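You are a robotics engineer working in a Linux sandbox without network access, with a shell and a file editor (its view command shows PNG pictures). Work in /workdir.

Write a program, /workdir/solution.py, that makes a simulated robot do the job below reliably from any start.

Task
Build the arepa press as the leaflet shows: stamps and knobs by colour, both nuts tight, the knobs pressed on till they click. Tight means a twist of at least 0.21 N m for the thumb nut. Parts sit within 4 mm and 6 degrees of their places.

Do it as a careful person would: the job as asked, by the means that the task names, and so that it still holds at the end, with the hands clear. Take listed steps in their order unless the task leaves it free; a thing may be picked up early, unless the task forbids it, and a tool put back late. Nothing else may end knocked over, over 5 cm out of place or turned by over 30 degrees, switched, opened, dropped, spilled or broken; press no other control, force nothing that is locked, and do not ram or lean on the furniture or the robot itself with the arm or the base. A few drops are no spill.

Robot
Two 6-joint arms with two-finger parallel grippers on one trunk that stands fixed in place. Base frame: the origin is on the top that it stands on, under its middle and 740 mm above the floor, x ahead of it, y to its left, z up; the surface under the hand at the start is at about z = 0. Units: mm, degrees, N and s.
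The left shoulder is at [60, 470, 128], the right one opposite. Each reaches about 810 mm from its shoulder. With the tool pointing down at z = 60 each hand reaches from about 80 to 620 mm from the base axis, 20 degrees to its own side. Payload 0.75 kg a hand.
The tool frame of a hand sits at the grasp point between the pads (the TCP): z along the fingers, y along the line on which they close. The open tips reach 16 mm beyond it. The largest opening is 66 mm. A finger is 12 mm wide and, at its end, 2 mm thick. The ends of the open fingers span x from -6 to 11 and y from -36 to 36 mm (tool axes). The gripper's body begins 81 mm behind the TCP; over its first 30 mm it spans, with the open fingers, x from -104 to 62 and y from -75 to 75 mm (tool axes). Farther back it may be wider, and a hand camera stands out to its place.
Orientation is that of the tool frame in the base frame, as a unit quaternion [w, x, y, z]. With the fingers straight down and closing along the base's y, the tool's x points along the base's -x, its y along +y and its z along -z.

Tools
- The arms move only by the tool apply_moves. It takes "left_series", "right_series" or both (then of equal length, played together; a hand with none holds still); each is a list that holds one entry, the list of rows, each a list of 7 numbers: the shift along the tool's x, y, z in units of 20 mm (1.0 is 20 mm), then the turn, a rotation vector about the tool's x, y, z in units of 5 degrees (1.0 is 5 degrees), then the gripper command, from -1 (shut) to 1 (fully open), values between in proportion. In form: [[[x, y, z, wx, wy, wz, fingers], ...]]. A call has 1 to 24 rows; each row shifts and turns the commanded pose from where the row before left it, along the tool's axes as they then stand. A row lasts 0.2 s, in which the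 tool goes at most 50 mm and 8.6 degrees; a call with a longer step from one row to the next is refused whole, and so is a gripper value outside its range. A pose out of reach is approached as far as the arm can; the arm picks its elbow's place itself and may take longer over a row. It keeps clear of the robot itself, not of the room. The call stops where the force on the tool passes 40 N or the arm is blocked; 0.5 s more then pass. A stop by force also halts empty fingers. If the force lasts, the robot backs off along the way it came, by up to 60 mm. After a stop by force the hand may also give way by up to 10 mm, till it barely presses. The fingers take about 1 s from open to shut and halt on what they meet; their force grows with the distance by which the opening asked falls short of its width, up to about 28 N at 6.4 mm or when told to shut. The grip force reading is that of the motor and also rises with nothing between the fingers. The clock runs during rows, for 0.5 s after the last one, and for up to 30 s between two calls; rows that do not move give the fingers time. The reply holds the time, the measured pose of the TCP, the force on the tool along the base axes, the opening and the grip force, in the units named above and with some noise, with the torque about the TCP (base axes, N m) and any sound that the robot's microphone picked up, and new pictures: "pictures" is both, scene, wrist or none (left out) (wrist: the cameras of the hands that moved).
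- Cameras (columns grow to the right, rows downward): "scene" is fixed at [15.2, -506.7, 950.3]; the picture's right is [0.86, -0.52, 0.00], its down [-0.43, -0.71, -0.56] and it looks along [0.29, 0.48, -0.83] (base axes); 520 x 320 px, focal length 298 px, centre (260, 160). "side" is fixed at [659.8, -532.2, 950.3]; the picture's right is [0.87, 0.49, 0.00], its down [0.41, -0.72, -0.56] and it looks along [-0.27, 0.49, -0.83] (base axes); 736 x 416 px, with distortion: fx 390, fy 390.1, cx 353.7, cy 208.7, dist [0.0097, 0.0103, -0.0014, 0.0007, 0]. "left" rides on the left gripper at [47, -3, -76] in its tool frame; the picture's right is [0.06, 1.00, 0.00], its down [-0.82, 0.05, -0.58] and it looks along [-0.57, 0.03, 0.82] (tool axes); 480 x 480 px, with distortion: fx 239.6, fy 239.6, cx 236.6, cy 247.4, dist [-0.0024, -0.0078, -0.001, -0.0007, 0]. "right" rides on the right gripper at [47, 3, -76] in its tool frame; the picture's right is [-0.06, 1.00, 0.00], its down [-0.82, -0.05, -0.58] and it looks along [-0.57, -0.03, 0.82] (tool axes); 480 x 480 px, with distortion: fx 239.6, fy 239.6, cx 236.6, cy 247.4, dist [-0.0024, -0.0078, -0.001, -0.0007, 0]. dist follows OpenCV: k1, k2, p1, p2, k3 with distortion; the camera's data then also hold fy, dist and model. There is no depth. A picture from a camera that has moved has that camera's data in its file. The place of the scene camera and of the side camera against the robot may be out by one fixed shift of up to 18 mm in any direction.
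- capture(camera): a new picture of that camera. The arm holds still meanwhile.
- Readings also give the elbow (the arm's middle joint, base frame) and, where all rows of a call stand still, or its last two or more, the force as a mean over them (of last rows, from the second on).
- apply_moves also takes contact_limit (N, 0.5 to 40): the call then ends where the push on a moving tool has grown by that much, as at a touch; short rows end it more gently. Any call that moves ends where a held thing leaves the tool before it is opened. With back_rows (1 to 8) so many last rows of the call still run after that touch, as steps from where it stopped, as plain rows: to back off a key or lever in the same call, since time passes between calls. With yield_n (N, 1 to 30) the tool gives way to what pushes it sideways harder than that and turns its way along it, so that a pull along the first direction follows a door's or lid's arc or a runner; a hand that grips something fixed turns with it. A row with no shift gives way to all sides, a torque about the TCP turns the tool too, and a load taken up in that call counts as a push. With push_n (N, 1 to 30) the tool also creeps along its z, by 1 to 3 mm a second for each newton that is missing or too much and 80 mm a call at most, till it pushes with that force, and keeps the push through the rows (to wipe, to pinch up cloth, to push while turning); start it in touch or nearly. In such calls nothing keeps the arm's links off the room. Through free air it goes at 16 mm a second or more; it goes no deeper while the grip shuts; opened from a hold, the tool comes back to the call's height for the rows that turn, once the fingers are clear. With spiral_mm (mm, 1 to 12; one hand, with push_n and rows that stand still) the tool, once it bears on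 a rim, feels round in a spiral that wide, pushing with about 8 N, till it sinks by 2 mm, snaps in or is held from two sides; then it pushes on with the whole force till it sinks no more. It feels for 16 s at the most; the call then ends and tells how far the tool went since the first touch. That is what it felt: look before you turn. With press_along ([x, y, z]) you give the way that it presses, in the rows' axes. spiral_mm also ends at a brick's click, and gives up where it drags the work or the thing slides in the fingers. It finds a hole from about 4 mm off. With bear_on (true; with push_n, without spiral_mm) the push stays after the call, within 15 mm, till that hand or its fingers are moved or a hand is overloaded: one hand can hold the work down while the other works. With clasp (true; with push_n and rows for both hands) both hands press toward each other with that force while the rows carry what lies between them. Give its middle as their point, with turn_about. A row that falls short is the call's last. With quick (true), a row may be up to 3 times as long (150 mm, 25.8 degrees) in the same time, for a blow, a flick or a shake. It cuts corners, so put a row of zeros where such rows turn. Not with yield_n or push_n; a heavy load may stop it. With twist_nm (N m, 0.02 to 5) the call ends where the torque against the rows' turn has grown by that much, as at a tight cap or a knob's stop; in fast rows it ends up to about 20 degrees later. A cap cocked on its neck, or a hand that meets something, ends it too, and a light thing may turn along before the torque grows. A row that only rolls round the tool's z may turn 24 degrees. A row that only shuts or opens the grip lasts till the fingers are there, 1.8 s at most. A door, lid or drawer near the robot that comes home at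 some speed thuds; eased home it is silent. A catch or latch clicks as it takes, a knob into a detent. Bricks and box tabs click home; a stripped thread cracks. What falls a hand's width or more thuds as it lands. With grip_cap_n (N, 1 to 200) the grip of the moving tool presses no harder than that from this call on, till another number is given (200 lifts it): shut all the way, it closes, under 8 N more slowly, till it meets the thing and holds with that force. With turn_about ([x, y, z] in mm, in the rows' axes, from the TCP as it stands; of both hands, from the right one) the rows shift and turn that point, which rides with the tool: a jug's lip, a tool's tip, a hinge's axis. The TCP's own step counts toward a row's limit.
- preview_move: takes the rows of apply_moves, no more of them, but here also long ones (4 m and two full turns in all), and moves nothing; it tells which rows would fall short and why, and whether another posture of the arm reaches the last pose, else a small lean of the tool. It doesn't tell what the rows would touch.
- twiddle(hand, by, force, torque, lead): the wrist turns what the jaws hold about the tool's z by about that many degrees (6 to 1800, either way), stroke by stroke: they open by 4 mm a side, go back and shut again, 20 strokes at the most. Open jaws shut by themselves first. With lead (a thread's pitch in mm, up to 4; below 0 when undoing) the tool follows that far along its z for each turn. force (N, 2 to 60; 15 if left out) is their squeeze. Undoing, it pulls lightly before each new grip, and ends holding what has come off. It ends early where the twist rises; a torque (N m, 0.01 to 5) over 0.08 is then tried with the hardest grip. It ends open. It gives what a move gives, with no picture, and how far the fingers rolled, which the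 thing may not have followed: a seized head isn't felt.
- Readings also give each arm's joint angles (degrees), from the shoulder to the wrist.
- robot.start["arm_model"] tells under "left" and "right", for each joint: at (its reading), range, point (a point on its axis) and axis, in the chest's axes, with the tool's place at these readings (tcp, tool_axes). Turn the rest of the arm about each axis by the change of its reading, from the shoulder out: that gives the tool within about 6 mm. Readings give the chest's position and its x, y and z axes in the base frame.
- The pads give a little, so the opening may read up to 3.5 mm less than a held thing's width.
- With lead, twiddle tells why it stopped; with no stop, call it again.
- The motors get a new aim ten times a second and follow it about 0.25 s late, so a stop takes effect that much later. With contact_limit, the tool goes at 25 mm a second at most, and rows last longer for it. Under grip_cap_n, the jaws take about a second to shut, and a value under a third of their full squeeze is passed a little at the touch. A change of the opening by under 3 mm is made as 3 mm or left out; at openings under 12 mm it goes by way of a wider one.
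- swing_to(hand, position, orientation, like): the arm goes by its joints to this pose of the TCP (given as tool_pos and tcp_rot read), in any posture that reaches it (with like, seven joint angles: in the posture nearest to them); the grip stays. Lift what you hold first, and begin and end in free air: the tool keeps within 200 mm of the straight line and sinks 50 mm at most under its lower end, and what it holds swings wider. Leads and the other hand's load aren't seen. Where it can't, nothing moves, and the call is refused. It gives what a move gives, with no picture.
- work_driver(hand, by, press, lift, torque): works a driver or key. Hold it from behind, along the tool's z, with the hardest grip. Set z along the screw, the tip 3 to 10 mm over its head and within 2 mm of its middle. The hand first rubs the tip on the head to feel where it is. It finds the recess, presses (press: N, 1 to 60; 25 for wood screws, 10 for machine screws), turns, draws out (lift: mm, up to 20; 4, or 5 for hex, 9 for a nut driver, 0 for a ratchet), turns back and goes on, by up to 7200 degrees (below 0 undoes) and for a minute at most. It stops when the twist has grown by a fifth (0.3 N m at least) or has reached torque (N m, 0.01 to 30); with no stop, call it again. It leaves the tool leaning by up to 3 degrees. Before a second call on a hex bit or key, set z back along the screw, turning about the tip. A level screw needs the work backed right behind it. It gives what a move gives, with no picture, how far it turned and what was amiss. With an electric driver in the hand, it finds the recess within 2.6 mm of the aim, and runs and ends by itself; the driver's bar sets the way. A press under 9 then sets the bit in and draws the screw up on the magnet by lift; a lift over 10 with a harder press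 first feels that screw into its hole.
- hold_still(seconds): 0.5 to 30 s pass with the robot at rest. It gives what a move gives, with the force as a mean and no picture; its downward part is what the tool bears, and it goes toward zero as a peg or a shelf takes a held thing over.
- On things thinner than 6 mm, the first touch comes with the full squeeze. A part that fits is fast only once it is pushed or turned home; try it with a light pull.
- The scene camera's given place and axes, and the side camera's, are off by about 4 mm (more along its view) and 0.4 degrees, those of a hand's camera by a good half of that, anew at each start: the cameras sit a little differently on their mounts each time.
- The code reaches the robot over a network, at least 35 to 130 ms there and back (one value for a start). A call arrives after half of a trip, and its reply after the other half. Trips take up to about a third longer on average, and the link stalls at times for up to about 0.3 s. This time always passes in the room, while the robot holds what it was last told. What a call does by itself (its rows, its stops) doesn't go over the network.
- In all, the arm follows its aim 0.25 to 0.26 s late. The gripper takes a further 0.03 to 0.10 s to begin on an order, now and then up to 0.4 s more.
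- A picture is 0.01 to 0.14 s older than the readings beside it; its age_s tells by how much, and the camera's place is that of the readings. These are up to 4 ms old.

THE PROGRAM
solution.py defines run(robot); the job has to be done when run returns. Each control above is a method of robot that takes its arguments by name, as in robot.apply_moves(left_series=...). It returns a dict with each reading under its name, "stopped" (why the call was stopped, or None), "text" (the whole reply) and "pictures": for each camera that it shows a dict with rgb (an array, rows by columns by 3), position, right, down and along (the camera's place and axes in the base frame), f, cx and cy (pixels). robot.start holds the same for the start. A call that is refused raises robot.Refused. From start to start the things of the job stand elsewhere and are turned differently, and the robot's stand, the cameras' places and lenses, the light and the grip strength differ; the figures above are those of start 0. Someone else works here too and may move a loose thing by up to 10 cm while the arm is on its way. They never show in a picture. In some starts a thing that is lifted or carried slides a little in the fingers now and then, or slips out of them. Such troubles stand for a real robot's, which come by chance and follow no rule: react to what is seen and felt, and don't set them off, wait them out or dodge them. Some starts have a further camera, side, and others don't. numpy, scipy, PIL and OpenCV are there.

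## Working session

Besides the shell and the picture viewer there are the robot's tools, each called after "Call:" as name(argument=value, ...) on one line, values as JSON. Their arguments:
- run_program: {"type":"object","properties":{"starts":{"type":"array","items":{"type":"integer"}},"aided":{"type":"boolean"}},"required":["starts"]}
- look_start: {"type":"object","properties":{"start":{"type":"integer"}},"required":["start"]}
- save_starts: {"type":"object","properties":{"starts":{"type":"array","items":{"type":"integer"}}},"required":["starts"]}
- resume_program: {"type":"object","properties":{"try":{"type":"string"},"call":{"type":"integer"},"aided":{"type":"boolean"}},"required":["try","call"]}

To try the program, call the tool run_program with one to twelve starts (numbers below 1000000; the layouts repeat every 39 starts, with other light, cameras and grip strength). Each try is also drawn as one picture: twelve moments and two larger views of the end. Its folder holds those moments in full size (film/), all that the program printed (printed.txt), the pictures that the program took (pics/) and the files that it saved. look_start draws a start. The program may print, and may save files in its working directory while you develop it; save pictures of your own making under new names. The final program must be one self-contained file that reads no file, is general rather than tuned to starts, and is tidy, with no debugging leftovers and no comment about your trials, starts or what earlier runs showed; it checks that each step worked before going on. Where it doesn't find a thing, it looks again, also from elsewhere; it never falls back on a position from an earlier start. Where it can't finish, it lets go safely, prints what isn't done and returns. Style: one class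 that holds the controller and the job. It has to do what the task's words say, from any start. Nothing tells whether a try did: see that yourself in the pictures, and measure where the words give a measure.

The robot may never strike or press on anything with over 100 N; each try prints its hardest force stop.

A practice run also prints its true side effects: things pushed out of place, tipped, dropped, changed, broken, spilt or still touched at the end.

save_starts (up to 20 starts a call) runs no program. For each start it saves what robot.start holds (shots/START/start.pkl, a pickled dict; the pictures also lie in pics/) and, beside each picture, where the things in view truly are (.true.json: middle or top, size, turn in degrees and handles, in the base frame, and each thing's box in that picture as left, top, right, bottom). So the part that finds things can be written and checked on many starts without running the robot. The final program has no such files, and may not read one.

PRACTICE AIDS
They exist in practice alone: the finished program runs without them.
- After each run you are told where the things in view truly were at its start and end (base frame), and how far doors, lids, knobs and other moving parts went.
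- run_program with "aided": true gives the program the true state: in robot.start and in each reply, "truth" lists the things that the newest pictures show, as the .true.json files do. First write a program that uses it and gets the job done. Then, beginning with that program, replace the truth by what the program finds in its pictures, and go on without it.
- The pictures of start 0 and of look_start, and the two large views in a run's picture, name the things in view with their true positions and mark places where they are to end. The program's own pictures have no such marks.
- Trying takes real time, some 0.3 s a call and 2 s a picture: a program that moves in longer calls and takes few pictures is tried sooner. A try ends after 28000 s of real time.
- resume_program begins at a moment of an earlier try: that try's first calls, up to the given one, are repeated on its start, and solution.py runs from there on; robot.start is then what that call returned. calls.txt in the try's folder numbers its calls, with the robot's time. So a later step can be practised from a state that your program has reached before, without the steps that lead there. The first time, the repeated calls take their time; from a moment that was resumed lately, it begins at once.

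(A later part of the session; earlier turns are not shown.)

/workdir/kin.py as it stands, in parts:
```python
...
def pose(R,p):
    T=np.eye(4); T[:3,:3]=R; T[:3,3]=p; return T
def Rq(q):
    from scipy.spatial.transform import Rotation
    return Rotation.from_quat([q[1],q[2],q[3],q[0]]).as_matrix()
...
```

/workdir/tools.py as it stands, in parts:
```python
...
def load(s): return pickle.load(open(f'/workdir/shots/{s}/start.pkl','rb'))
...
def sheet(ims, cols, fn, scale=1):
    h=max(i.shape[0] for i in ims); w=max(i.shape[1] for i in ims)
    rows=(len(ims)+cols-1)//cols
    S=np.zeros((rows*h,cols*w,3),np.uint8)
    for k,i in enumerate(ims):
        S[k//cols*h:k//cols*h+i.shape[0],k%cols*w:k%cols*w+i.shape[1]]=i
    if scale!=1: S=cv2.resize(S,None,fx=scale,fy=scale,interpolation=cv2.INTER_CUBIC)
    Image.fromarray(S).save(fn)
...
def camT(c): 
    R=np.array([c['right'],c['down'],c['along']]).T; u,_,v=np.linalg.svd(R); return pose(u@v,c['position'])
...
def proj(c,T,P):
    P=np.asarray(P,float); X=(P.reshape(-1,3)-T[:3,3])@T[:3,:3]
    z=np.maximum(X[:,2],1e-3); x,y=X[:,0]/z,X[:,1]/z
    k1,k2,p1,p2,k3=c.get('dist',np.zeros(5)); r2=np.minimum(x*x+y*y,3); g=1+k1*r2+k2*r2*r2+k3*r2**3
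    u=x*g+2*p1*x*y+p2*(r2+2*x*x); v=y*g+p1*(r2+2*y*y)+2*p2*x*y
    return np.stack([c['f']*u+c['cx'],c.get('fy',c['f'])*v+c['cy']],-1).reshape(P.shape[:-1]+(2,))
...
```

```bash
cd /workdir; cat calib.py; cat c2.py | head -120; cat e.py
```

```text
from tools import *
from scipy.optimize import least_squares
from scipy.ndimage import map_coordinates
def colours(rgb):
    f=cv2.GaussianBlur(rgb.astype(np.float32),(0,0),.7); r,g,b=np.moveaxis(f,-1,0); v=f.max(-1)+10
    return [(np.minimum(r,g)-b)/v*((r>g*.95)&(g>r*.55)), (r-np.maximum(g,b))/v*(g<r*.6), (g-np.maximum(r,b))/v, (b-np.maximum(r,g*.9))/v]
G0=dict(pitch=72,lw=30,l0=-49,l1=-32,pr=29,py=0,x=182,y0=-54,y1=54,z=16)
def seg(a,b,n):
    a,b=np.array(a,float),np.array(b,float); t=(np.arange(n)+.5)/n
    return a+(b-a)*t[:,None], np.tile((b-a)/np.linalg.norm(b-a),(n,1))
def rect(x0,x1,y0,y1,z,d):
    c=[(x0,y0,z),(x1,y0,z),(x1,y1,z),(x0,y1,z)]; ns=[d[0],d[1],d[0],d[1]]
    S=[seg(c[i],c[(i+1)%4],ns[i]) for i in range(4)]
    return np.vstack([s[0] for s in S]),np.vstack([s[1] for s in S])
def circ(x,y,z,r,n):
    a=np.arange(n)*2*pi/n
    return np.stack([x+r*np.cos(a),y+r*np.sin(a),z+0*a],1),np.stack([-np.sin(a),np.cos(a),0*a],1)
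def model(g):
    P=[];D=[];K=[]
    def add(s,k): P.append(s[0]);D.append(s[1]);K.append(np.full(len(s[0]),k))
    for i in range(4):
        x=(i-1.5)*g['pitch']
        add(rect(x-g['lw'],x+g['lw'],g['l0'],g['l1'],g['z'],(12,4)),0)
        add(circ(x,g['py'],g['z'],g['pr'],24),1)
    add(rect(-g['x'],g['x'],g['y0'],g['y1'],g['z'],(50,16)),2)
    return np.vstack(P),np.vstack(D),np.concatenate(K)
def search(F,uv,n,R):
    t=np.arange(-R-1,R+1.01,.5); S=uv[:,None]+n[:,None]*t[None,:,None]
    tn=np.stack([-n[:,1],n[:,0]],1)
    v=sum(cv2.remap(F,(S[...,0]+k*tn[:,None,0]).astype(np.float32),(S[...,1]+k*tn[:,None,1]).astype(np.float32),cv2.INTER_LINEAR) for k in(-1,0,1))/3
    g=v[:,:-2]-v[:,2:]; i=g[:,1:-1].argmax(1)+1; r=np.arange(len(i))
    a,b,c=g[r,i-1],g[r,i],g[r,i+1]; off=np.clip(.5*(a-c)/np.minimum(a-2*b+c,-1e-9),-1,1)
    return t[i+1]+off*.5,b
def fit(c,B,g,T=None):
    rgb=c['rgb']; f=cv2.GaussianBlur(rgb.astype(np.float32),(0,0),.7); lum=f.mean(-1)
    F=[f.max(-1)-f.min(-1),-lum,lum]
    if T is None:
        T=camT(c); cols=colours(rgb); P=[];U=[]
        for i in range(4):
            p=B@[(i-1.5)*72,-40.5,16,1]; u=proj(c,T,p[:3])
            m=cv2.morphologyEx((cols[i]>.2).astype(np.uint8),cv2.MORPH_CLOSE,np.ones((5,5)))
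            n,_,s,ce=cv2.connectedComponentsWithStats(m)
            k=[j for j in range(1,n) if s[j,4]>80 and np.linalg.norm(ce[j]-u)<35]
            if k: j=max(k,key=lambda j:s[j,4]); P.append(p[:3]);U.append(ce[j])
        if len(P)<3: return None
        def res(x): return np.r_[(proj(c,pose(rot(x[3:]/300)@T[:3,:3],T[:3,3]+x[:3]),P)-U).ravel()/2,x/12]
        x=least_squares(res,np.zeros(6),loss='soft_l1').x; T=pose(rot(x[3:]/300)@T[:3,:3],T[:3,3]+x[:3])
    P,D,K=model(g); P=P@B[:3,:3].T+B[:3,3]; D=D@B[:3,:3].T
    dark=cv2.dilate((f.max(-1)<60).astype(np.uint8),np.ones((9,9)))
    for R in (6,5,3,2,2):
        uv=proj(c,T,P); d=proj(c,T,P+D)-uv; d/=np.linalg.norm(d,axis=1)[:,None]; n=np.stack([-d[:,1],d[:,0]],1)
        ok=(uv>6).all(1)&(uv<473).all(1); ok&=dark[np.clip(uv[:,1],0,479).astype(int),np.clip(uv[:,0],0,479).astype(int)]==0
        off=np.zeros(len(P)); s=off.copy()
        for k in range(3): off[K==k],s[K==k]=search(F[k],uv[K==k],n[K==k],R)
        ok&=s>np.array([8,5,5])[K]; U=uv+n*off[:,None]
        def res(x): return np.r_[((proj(c,pose(rot(x[3:]/300)@T[:3,:3],T[:3,3]+x[:3]),P[ok])-U[ok])*n[ok]).sum(1),x/50]
        r=least_squares(res,np.zeros(6),loss='cauchy',f_scale=R/5); x=r.x; T=pose(rot(x[3:]/300)@T[:3,:3],T[:3,3]+x[:3])
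    return T,ok,U,n,r.fun[:-6]
if __name__=='__main__':
    V=[]
    for s in (0,8,31):
        st,L=pickle.load(open(f'runs/004_start{s}/log.pkl','rb')); B=bedT(st['truth'][0])
        for i,(h,Tc,tag,o) in enumerate(L):
            if tag in('bed','step') and o.get('pictures'):
                c=o['pictures'][h]; r=fit(c,B,G0)
                if r and r[1].sum()>150: V.append(dict(s=s,i=i,h=h,tag=tag,c=c,B=B,r=r,q=o[h+'_joint angles'],cmd=Tc,arm=st['arm_model'][h],tool=pose(Rq(o[h+'_tcp_rot']),o[h+'_tool_pos'])))
    print(len(V)); g=dict(G0)
    for it in range(5):
        keys=['lw','l0','l1','pr','x','y0','y1']; A=[];b=[]
        for v in V:
            if v['tag']!='bed': continue
            T,ok,U,n,_=v['r']; B=v['B']
            def res(x):
                gg=dict(g); gg.update({k:g[k]+d for k,d in zip(keys,x[6:])}); P=model(gg)[0]@B[:3,:3].T+B[:3,3]
                return ((proj(v['c'],pose(rot(x[3:6]/300)@T[:3,:3],T[:3,3]+x[:3]),P[ok])-U[ok])*n[ok]).sum(1)
            N=6+len(keys); r0=res(np.zeros(N)); J=np.stack([(res(e*.01)-r0)/.01 for e in np.eye(N)],1); w=1/np.sqrt(1+(r0/.5)**2)
            J*=w[:,None]; r0=r0*w; Q=np.linalg.qr(J[:,:6])[0]; A.append(J[:,6:]-Q@(Q.T@J[:,6:])); b.append(r0-Q@(Q.T@r0))
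        x=np.linalg.lstsq(np.vstack(A),-np.concatenate(b),rcond=None)[0]; g.update({k:round(float(g[k]+d),2) for k,d in zip(keys,x)}); print(g,np.concatenate(b).std())
        for v in V: v['r']=fit(v['c'],v['B'],g,v['r'][0])
    pickle.dump((g,V),open('tmp/V.pkl','wb'))
    for v in V[::6]:
        T0=camT(v['c']); T=v['r'][0]; E=T@np.linalg.inv(T0); tt=E@v['tool']
        print(v['s'],v['h'],v['tag'],v['r'][1].sum(),np.median(abs(v['r'][4])).round(2),tt[:3,3]-v['tool'][:3,3],np.degrees(rotvec(E[:3,:3])))
    ims=[rectify(v['c'],v['r'][0],v['B'],16,(-200,200),(-70,70),3).astype(np.float32) for v in V if v['tag']=='bed']
    sheet([np.median(ims,0).astype(np.uint8)],1,'tmp/a.png')
from tools import *
g,V=pickle.load(open('tmp/V.pkl','rb'))
def axial(c,T,base,zr,w,s):
    "picture of the vertical plane through base that faces the camera"
    d=T[:3,3]-base; d[2]=0; d/=np.linalg.norm(d); u=np.cross([0,0,1],d)
    X,Z=np.meshgrid(np.arange(-w,w,1/s),np.arange(zr[1],zr[0],-1/s))
    uv=proj(c,T,base+X[...,None]*u+Z[...,None]*[0,0,1]).astype(np.float32)
    return cv2.remap(c['rgb'],uv[...,0],uv[...,1],cv2.INTER_CUBIC)
ims=[]
for v in V:
    if v['tag']!='bed': continue
    for x in(-162,162):
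        T=v['r'][0]; b=(v['B']@[x,0,0,1])[:3]; d=T[:3,3]-b-[0,0,100]; el=degrees(atan2(d[2],hypot(*d[:2])))
        uv=proj(v['c'],T,b+[[0,0,0],[0,0,104]])
        if el<50 and np.linalg.norm(d)<290 and (uv>10).all() and (uv<470).all():
            im=axial(v['c'],T,b,(-5,115),12,7)
            if (im.max(-1)<50).mean()<.02:
                for z in range(0,115,10): cv2.line(im,(0,(115-z)*7),(12,(115-z)*7),(255,0,255)); cv2.putText(im,str(z),(14,(115-z)*7+4),0,.4,(255,0,255))
                cv2.putText(im,f'{el:.0f} {x}',(60,12),0,.4,(255,0,0)); ims.append(im)
print(len(ims)); sheet(ims[:11],11,'tmp/a.png')
# error model
for s in (0,8,31):
  for h in('left','right'):
    W=[v for v in V if v['s']==s and v['h']==h and v['tag']=='bed' and v['r'][1].sum()>240]; A=Arm(W[0]['arm'],np.array([0,0,128.]))
    rows=[];ys=[];names=None
    for v in W:
        a=A.canon(v['q']); T,p,ax=A.fk(a,True); J=A.jac(a); E=v['r'][0]@np.linalg.inv(camT(v['c'])); tt=E@v['tool']
        y=np.r_[tt[:3,3]-v['tool'][:3,3],rotvec(E[:3,:3])]; R=T[:3,:3]
        lag=np.tanh((A.ik(v['cmd'])-a)/.002)
        cols={}
        for j in range(6): cols[f'q{j}']=J[:,j]*pi/180
        for j in range(3): cols[f'b{j}']=np.eye(6)[j]
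        for j in range(3): cols[f't{j}']=np.r_[R[:,j],0,0,0]
        for j in range(2): cols[f'r{j}']=np.r_[0,0,0,R[:,j]*pi/180]
        for j in (1,2,4): cols[f'g{j}']=J[:,j]*(-(J[2,j]*.6+.4*np.cross(ax[j],p[3]-p[j])[2])/300)*pi/180
        for j in range(6): cols[f'l{j}']=J[:,j]*lag[j]*pi/180
        for j in range(6): cols[f's{j}']=J[:,j]*(a[j]-np.mean([A.canon(w['q'])[j] for w in W]))*pi/180
        rows.append(cols); ys.append(y)
    wt=np.array([1,1,1,300,300,300.]); Y=np.array(ys)
    print(s,h,len(W),'raw',Y[:,:3].std(0),np.degrees(Y[:,3:].std(0)))
    for use in ('qb','qbtr','qbtrg','qbtrl','qbtrs'):
        k=[n for n in rows[0] if n[0] in use]; M=np.array([[r[n] for n in k] for r in rows]).transpose(0,2,1)
        x=np.linalg.lstsq(np.vstack([(M*wt[None,:,None]).reshape(-1,len(k)),np.eye(len(k))*.3]),np.r_[(Y*wt).ravel(),np.zeros(len(k))],rcond=None)[0]; R=Y-M@x
        print('  ',use,R[:,:3].std(0),np.degrees(R[:,3:].std(0)),' '.join(f'{n}={v:.1f}' for n,v in zip(k,x) if use=='qbtr' or use=='qb' or n[0] in 'gls'))
SURVEY=[((170,300,290),0,-5),((330,310,280),0,0),((460,330,250),0,10),((540,400,230),0,25),((400,230,230),-40,10),((380,110,220),-20,20),((300,90,220),-75,10),((290,70,240),10,15),((160,90,260),-30,0)]
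def run(robot):
    c=C(robot)
    home={'left':pose(down(-10),[300,470,260]),'right':pose(down(10),[300,-470,260])}
    for h in home: c.goq(h,home[h])
    for h,sg in (('right',-1),('left',1)):
        for p,y,l in SURVEY:
            T=pose(down(y*sg,l),np.array(p)*[1,sg,1]); assert c.ok(h,T),(p,y,l)
            c.goq(h,T,'wrist','survey')
        c.goq(h,home[h])
    tr=robot.start['truth']
    if abs(tr[0]['centre'][0]-399)<.5 or abs(tr[0]['centre'][0]-387)<.5:
      for t in tr[1:]:
        k=t['name'].split()[-1]
        p=np.array(t['centre']); h='left' if p[1]>0 else 'right'; S=c.arm[h].S
        if k=='bridge': continue
        az=degrees(atan2(*(p-S)[1::-1])); u=np.array([cos(radians(az)),sin(radians(az)),0]); H=t['foot_top_z'][1]
        q=p*[1,1,0]-u*40
        if any(np.linalg.norm((np.array(o['centre'])-q+u*d)[:2])<(90 if o['size'][2]>50 else 30) for o in tr[1:] if o is not t for d in (0,70,140)) or abs(p[1]-tr[0]['centre'][1])<300: continue
        Ts=[pose(down(az,40),q+[0,0,z]) for z in (200,max(H*.95,55))]
        if not all(c.ok(h,T) for T in Ts): continue
        c.goq(h,Ts[0],'wrist',t['name']); c.line(h,Ts[1],'wrist',t['name']); c.line(h,Ts[0]); c.goq(h,home[h])
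    for h in home:
        for g in (.6,.2,-.2,-.6,-1):
            c.g[h]=g; c.play(h,[c.cmd[h]]*3,'wrist','fingers')
    pickle.dump((robot.start,c.log),open('log.pkl','wb'))
```

```bash
cd /workdir; cat > c5.py <<'E'
from tools import *
st,L=pickle.load(open('runs/007_start0/log.pkl','rb'))
for t in st['truth']: print({k:v for k,v in t.items() if k not in('box',)})
ims=[o['pictures'][h]['rgb'] for h,T,tag,o in L if tag=='survey']
sheet(ims,6,'tmp/a.png',.66)
print([(i,h,tag) for i,(h,T,tag,o) in enumerate(L) if tag not in('survey','','fingers')])
E
python c5.py
```

```text
{'name': 'arepa press bed', 'centre': [387.0, 14.0, 52.0], 'size': [364.0, 108.0, 104.0], 'yaw': -90.0, 'tilt': 0, 'foot_top_z': [0.0, 104.0]}
{'name': 'mould ring', 'centre': [194.0, -387.0, 14.0], 'size': [56.0, 56.0, 28.0], 'yaw': 111.0, 'tilt': 0, 'foot_top_z': [0.0, 28.0]}
{'name': 'yellow dough stamp', 'centre': [322.0, -366.0, 56.0], 'size': [48.0, 48.0, 112.0], 'yaw': -45.0, 'tilt': 0, 'foot_top_z': [0.0, 112.0]}
{'name': 'mould ring', 'centre': [150.0, 39.0, 14.0], 'size': [56.0, 56.0, 28.0], 'yaw': -46.0, 'tilt': 0, 'foot_top_z': [0.0, 28.0]}
{'name': 'red dough stamp', 'centre': [308.0, 297.0, 56.0], 'size': [48.0, 48.0, 112.0], 'yaw': 58.0, 'tilt': 0, 'foot_top_z': [0.0, 112.0]}
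{'name': 'mould ring', 'centre': [445.0, -293.0, 14.0], 'size': [56.0, 56.0, 28.0], 'yaw': 0.0, 'tilt': 0, 'foot_top_z': [0.0, 28.0]}
{'name': 'green dough stamp', 'centre': [327.0, -489.0, 56.0], 'size': [48.0, 48.0, 112.0], 'yaw': 97.0, 'tilt': 0, 'foot_top_z': [0.0, 112.0]}
{'name': 'mould ring', 'centre': [233.0, 400.0, 14.0], 'size': [56.0, 56.0, 28.0], 'yaw': 136.0, 'tilt': 0, 'foot_top_z': [0.0, 28.0]}
{'name': 'blue dough stamp', 'centre': [328.0, 387.0, 56.0], 'size': [48.0, 48.0, 112.0], 'yaw': 92.0, 'tilt': 0, 'foot_top_z': [0.0, 112.0]}
{'name': 'guide bridge', 'centre': [286.0, -50.0, 18.0], 'size': [360.0, 34.0, 12.0], 'yaw': -90.0, 'tilt': 0, 'foot_top_z': [12.0, 24.0]}
{'name': 'spacer sleeve', 'centre': [641.0, 242.0, 28.0], 'size': [24.0, 24.0, 55.0], 'yaw': 8.0, 'tilt': 0, 'foot_top_z': [0.0, 55.0]}
{'name': 'spacer sleeve', 'centre': [575.0, -190.0, 28.0], 'size': [24.0, 24.0, 55.0], 'yaw': -130.0, 'tilt': 0, 'foot_top_z': [0.0, 55.0]}
{'name': 'yellow palm knob', 'centre': [602.0, 321.0, 15.0], 'size': [38.0, 38.0, 30.0], 'yaw': -96.0, 'tilt': 0, 'foot_top_z': [0.0, 30.0]}
{'name': 'red palm knob', 'centre': [496.0, -386.0, 15.0], 'size': [38.0, 38.0, 30.0], 'yaw': 80.0, 'tilt': 0, 'foot_top_z': [0.0, 30.0]}
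{'name': 'green palm knob', 'centre': [486.0, 279.0, 15.0], 'size': [38.0, 38.0, 30.0], 'yaw': 55.0, 'tilt': 0, 'foot_top_z': [0.0, 30.0]}
{'name': 'blue palm knob', 'centre': [579.0, -280.0, 15.0], 'size': [38.0, 38.0, 30.0], 'yaw': 172.0, 'tilt': 0, 'foot_top_z': [0.0, 30.0]}
[(22, 'right', 'yellow dough stamp'), (23, 'right', 'yellow dough stamp'), (26, 'right', 'green dough stamp'), (27, 'right', 'green dough stamp'), (30, 'left', 'yellow palm knob'), (31, 'left', 'yellow palm knob')]
```

View /workdir/tmp/a.png

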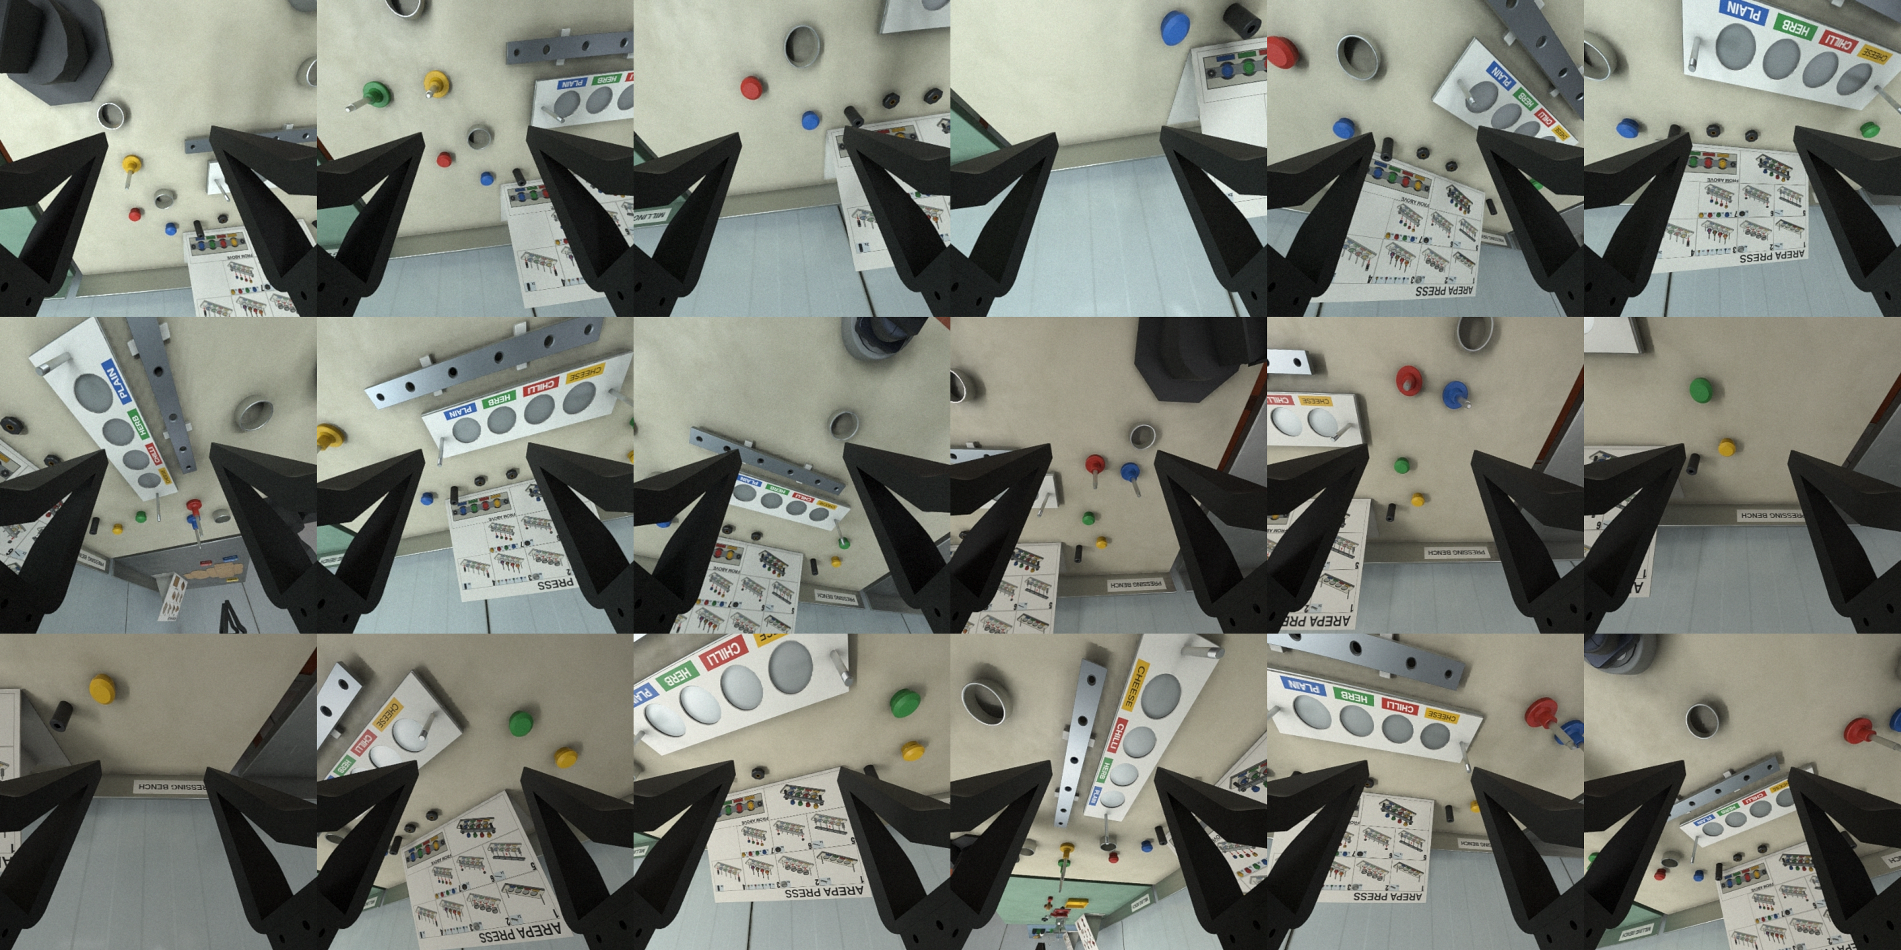

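```bash
cd /workdir; cat > c5.py <<'E'
from tools import *
ims=[]
for s in (0,8):
  st,L=pickle.load(open(f'runs/007_start{s}/log.pkl','rb'))
  k=[(i,h,tag) for i,(h,T,tag,o) in enumerate(L) if tag not in('survey','','fingers')]
  print(k)
  for i,h,tag in k[1::2]: ims.append(L[i][3]['pictures'][h]['rgb'][60:420,100:380])
sheet(ims,5,'tmp/a.png',1.4)
E
python c5.py
```

```text
[(22, 'right', 'yellow dough stamp'), (23, 'right', 'yellow dough stamp'), (26, 'right', 'green dough stamp'), (27, 'right', 'green dough stamp'), (30, 'left', 'yellow palm knob'), (31, 'left', 'yellow palm knob')]
[(22, 'right', 'mould ring'), (23, 'right', 'mould ring'), (26, 'left', 'mould ring'), (27, 'left', 'mould ring'), (30, 'left', 'red dough stamp'), (31, 'left', 'red dough stamp'), (34, 'left', 'mould ring'), (35, 'left', 'mould ring'), (38, 'left', 'yellow palm knob'), (39, 'left', 'yellow palm knob')]
```

View /workdir/tmp/a.png

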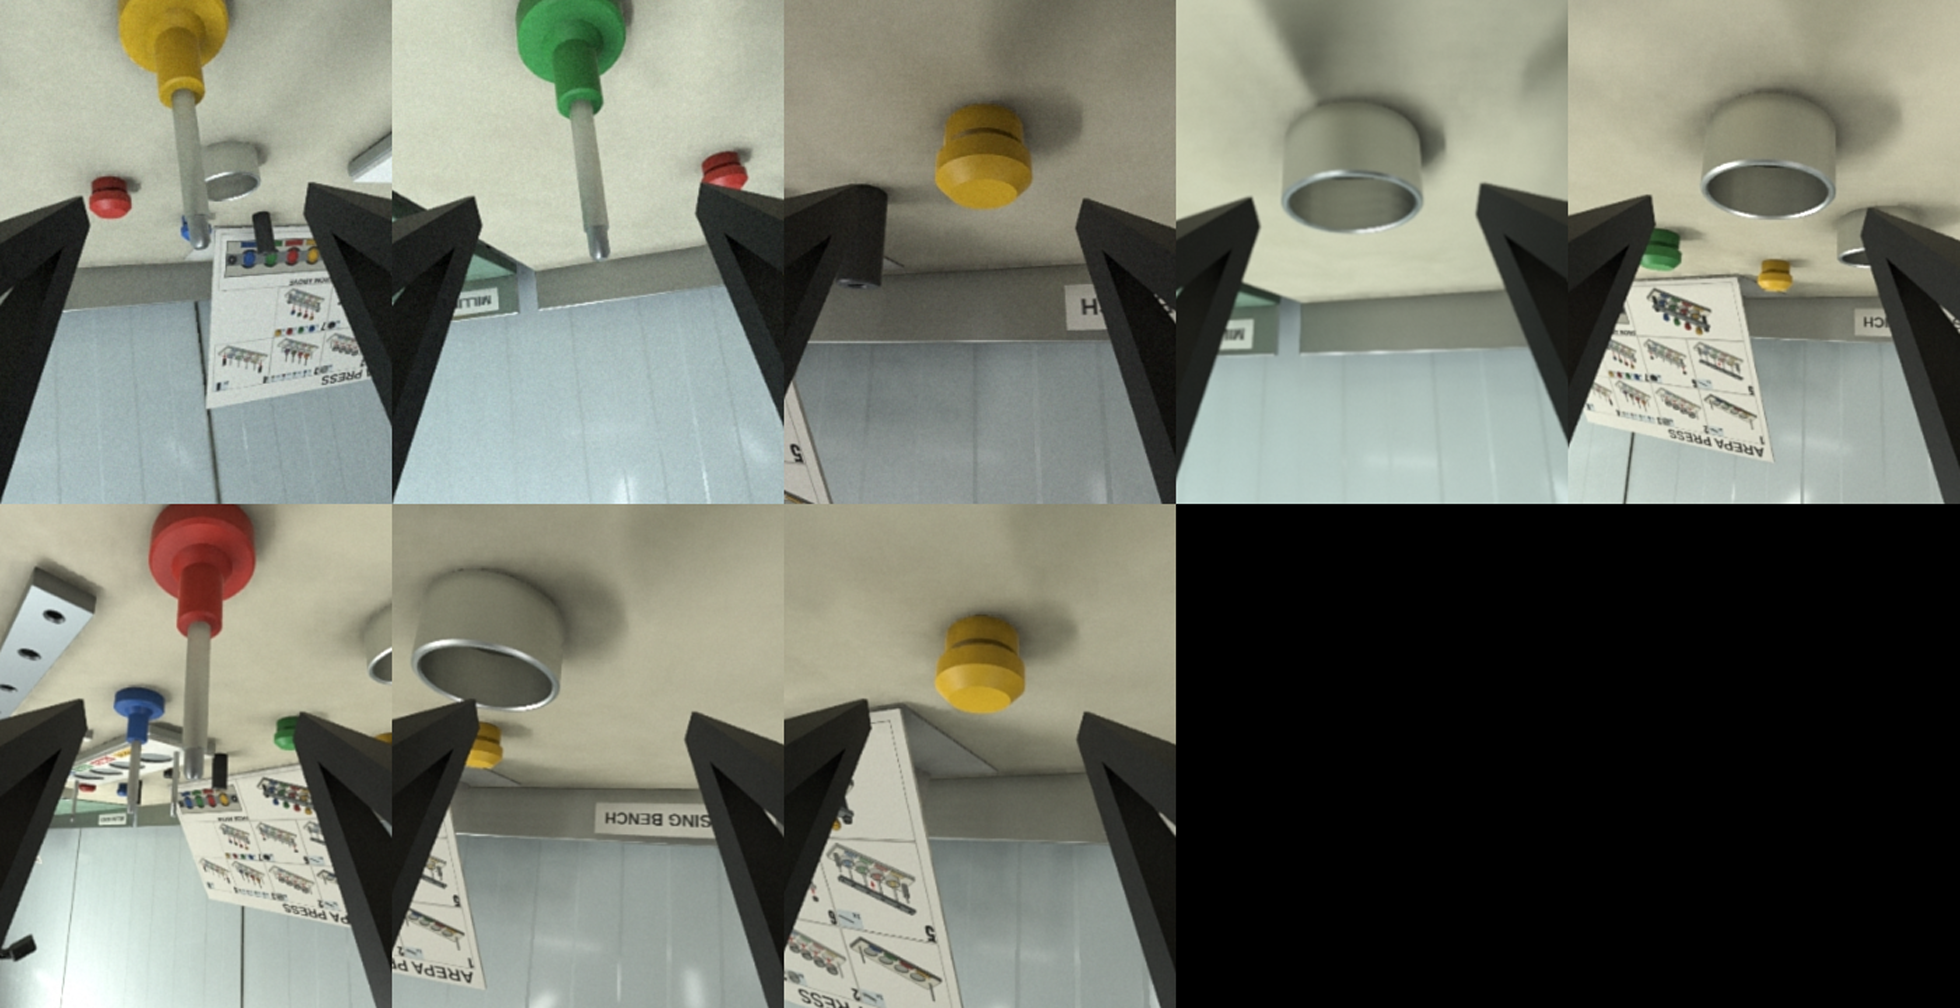

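```bash
cd /workdir; cat > c5.py <<'E'
from tools import *
st,L=pickle.load(open(f'runs/007_start3/log.pkl','rb'))
F=[(h,o) for h,T,tag,o in L if tag=='fingers' and h=='left']
S=[(h,o) for h,T,tag,o in L if tag=='survey' and h=='left']
ims=[]
for h,o in [S[1]]+[F[i] for i in (1,3)]:
    c=o['pictures'][h]; T=pose(Rq(o[h+'_tcp_rot']),o[h+'_tool_pos']); M=np.linalg.inv(T)@camT(c); w=o[h+'_opening']/2
    im=((c['rgb']/255.)**.5*255).astype(np.uint8).copy(); im=cv2.resize(im,None,fx=1.35,fy=1.35,interpolation=cv2.INTER_CUBIC)
    for sg in(-1,1):
        for p in [(6,w,16),(-6,w,16),(6,w+2,16),(6,w,0),(-6,w,0),(28,w,-55),(-28,w,-55),(28,w+40,-55),(17,w,-20),(-17,w,-20),(17,w+20,-20)]:
            u=proj(c,M,np.array(p)*[1,sg,1]); cv2.circle(im,tuple(int(v) for v in (u+.5)*1.35),2,(255,0,255),-1)
    ims.append(im); print(w,M[:3,3])
sheet(ims,3,'tmp/a.png')
E
python c5.py
```

```text
33.0 [ 45.66  -1.98 -76.02]
20.0 [ 45.7   -1.75 -76.07]
6.5 [ 45.7   -1.75 -76.07]
```

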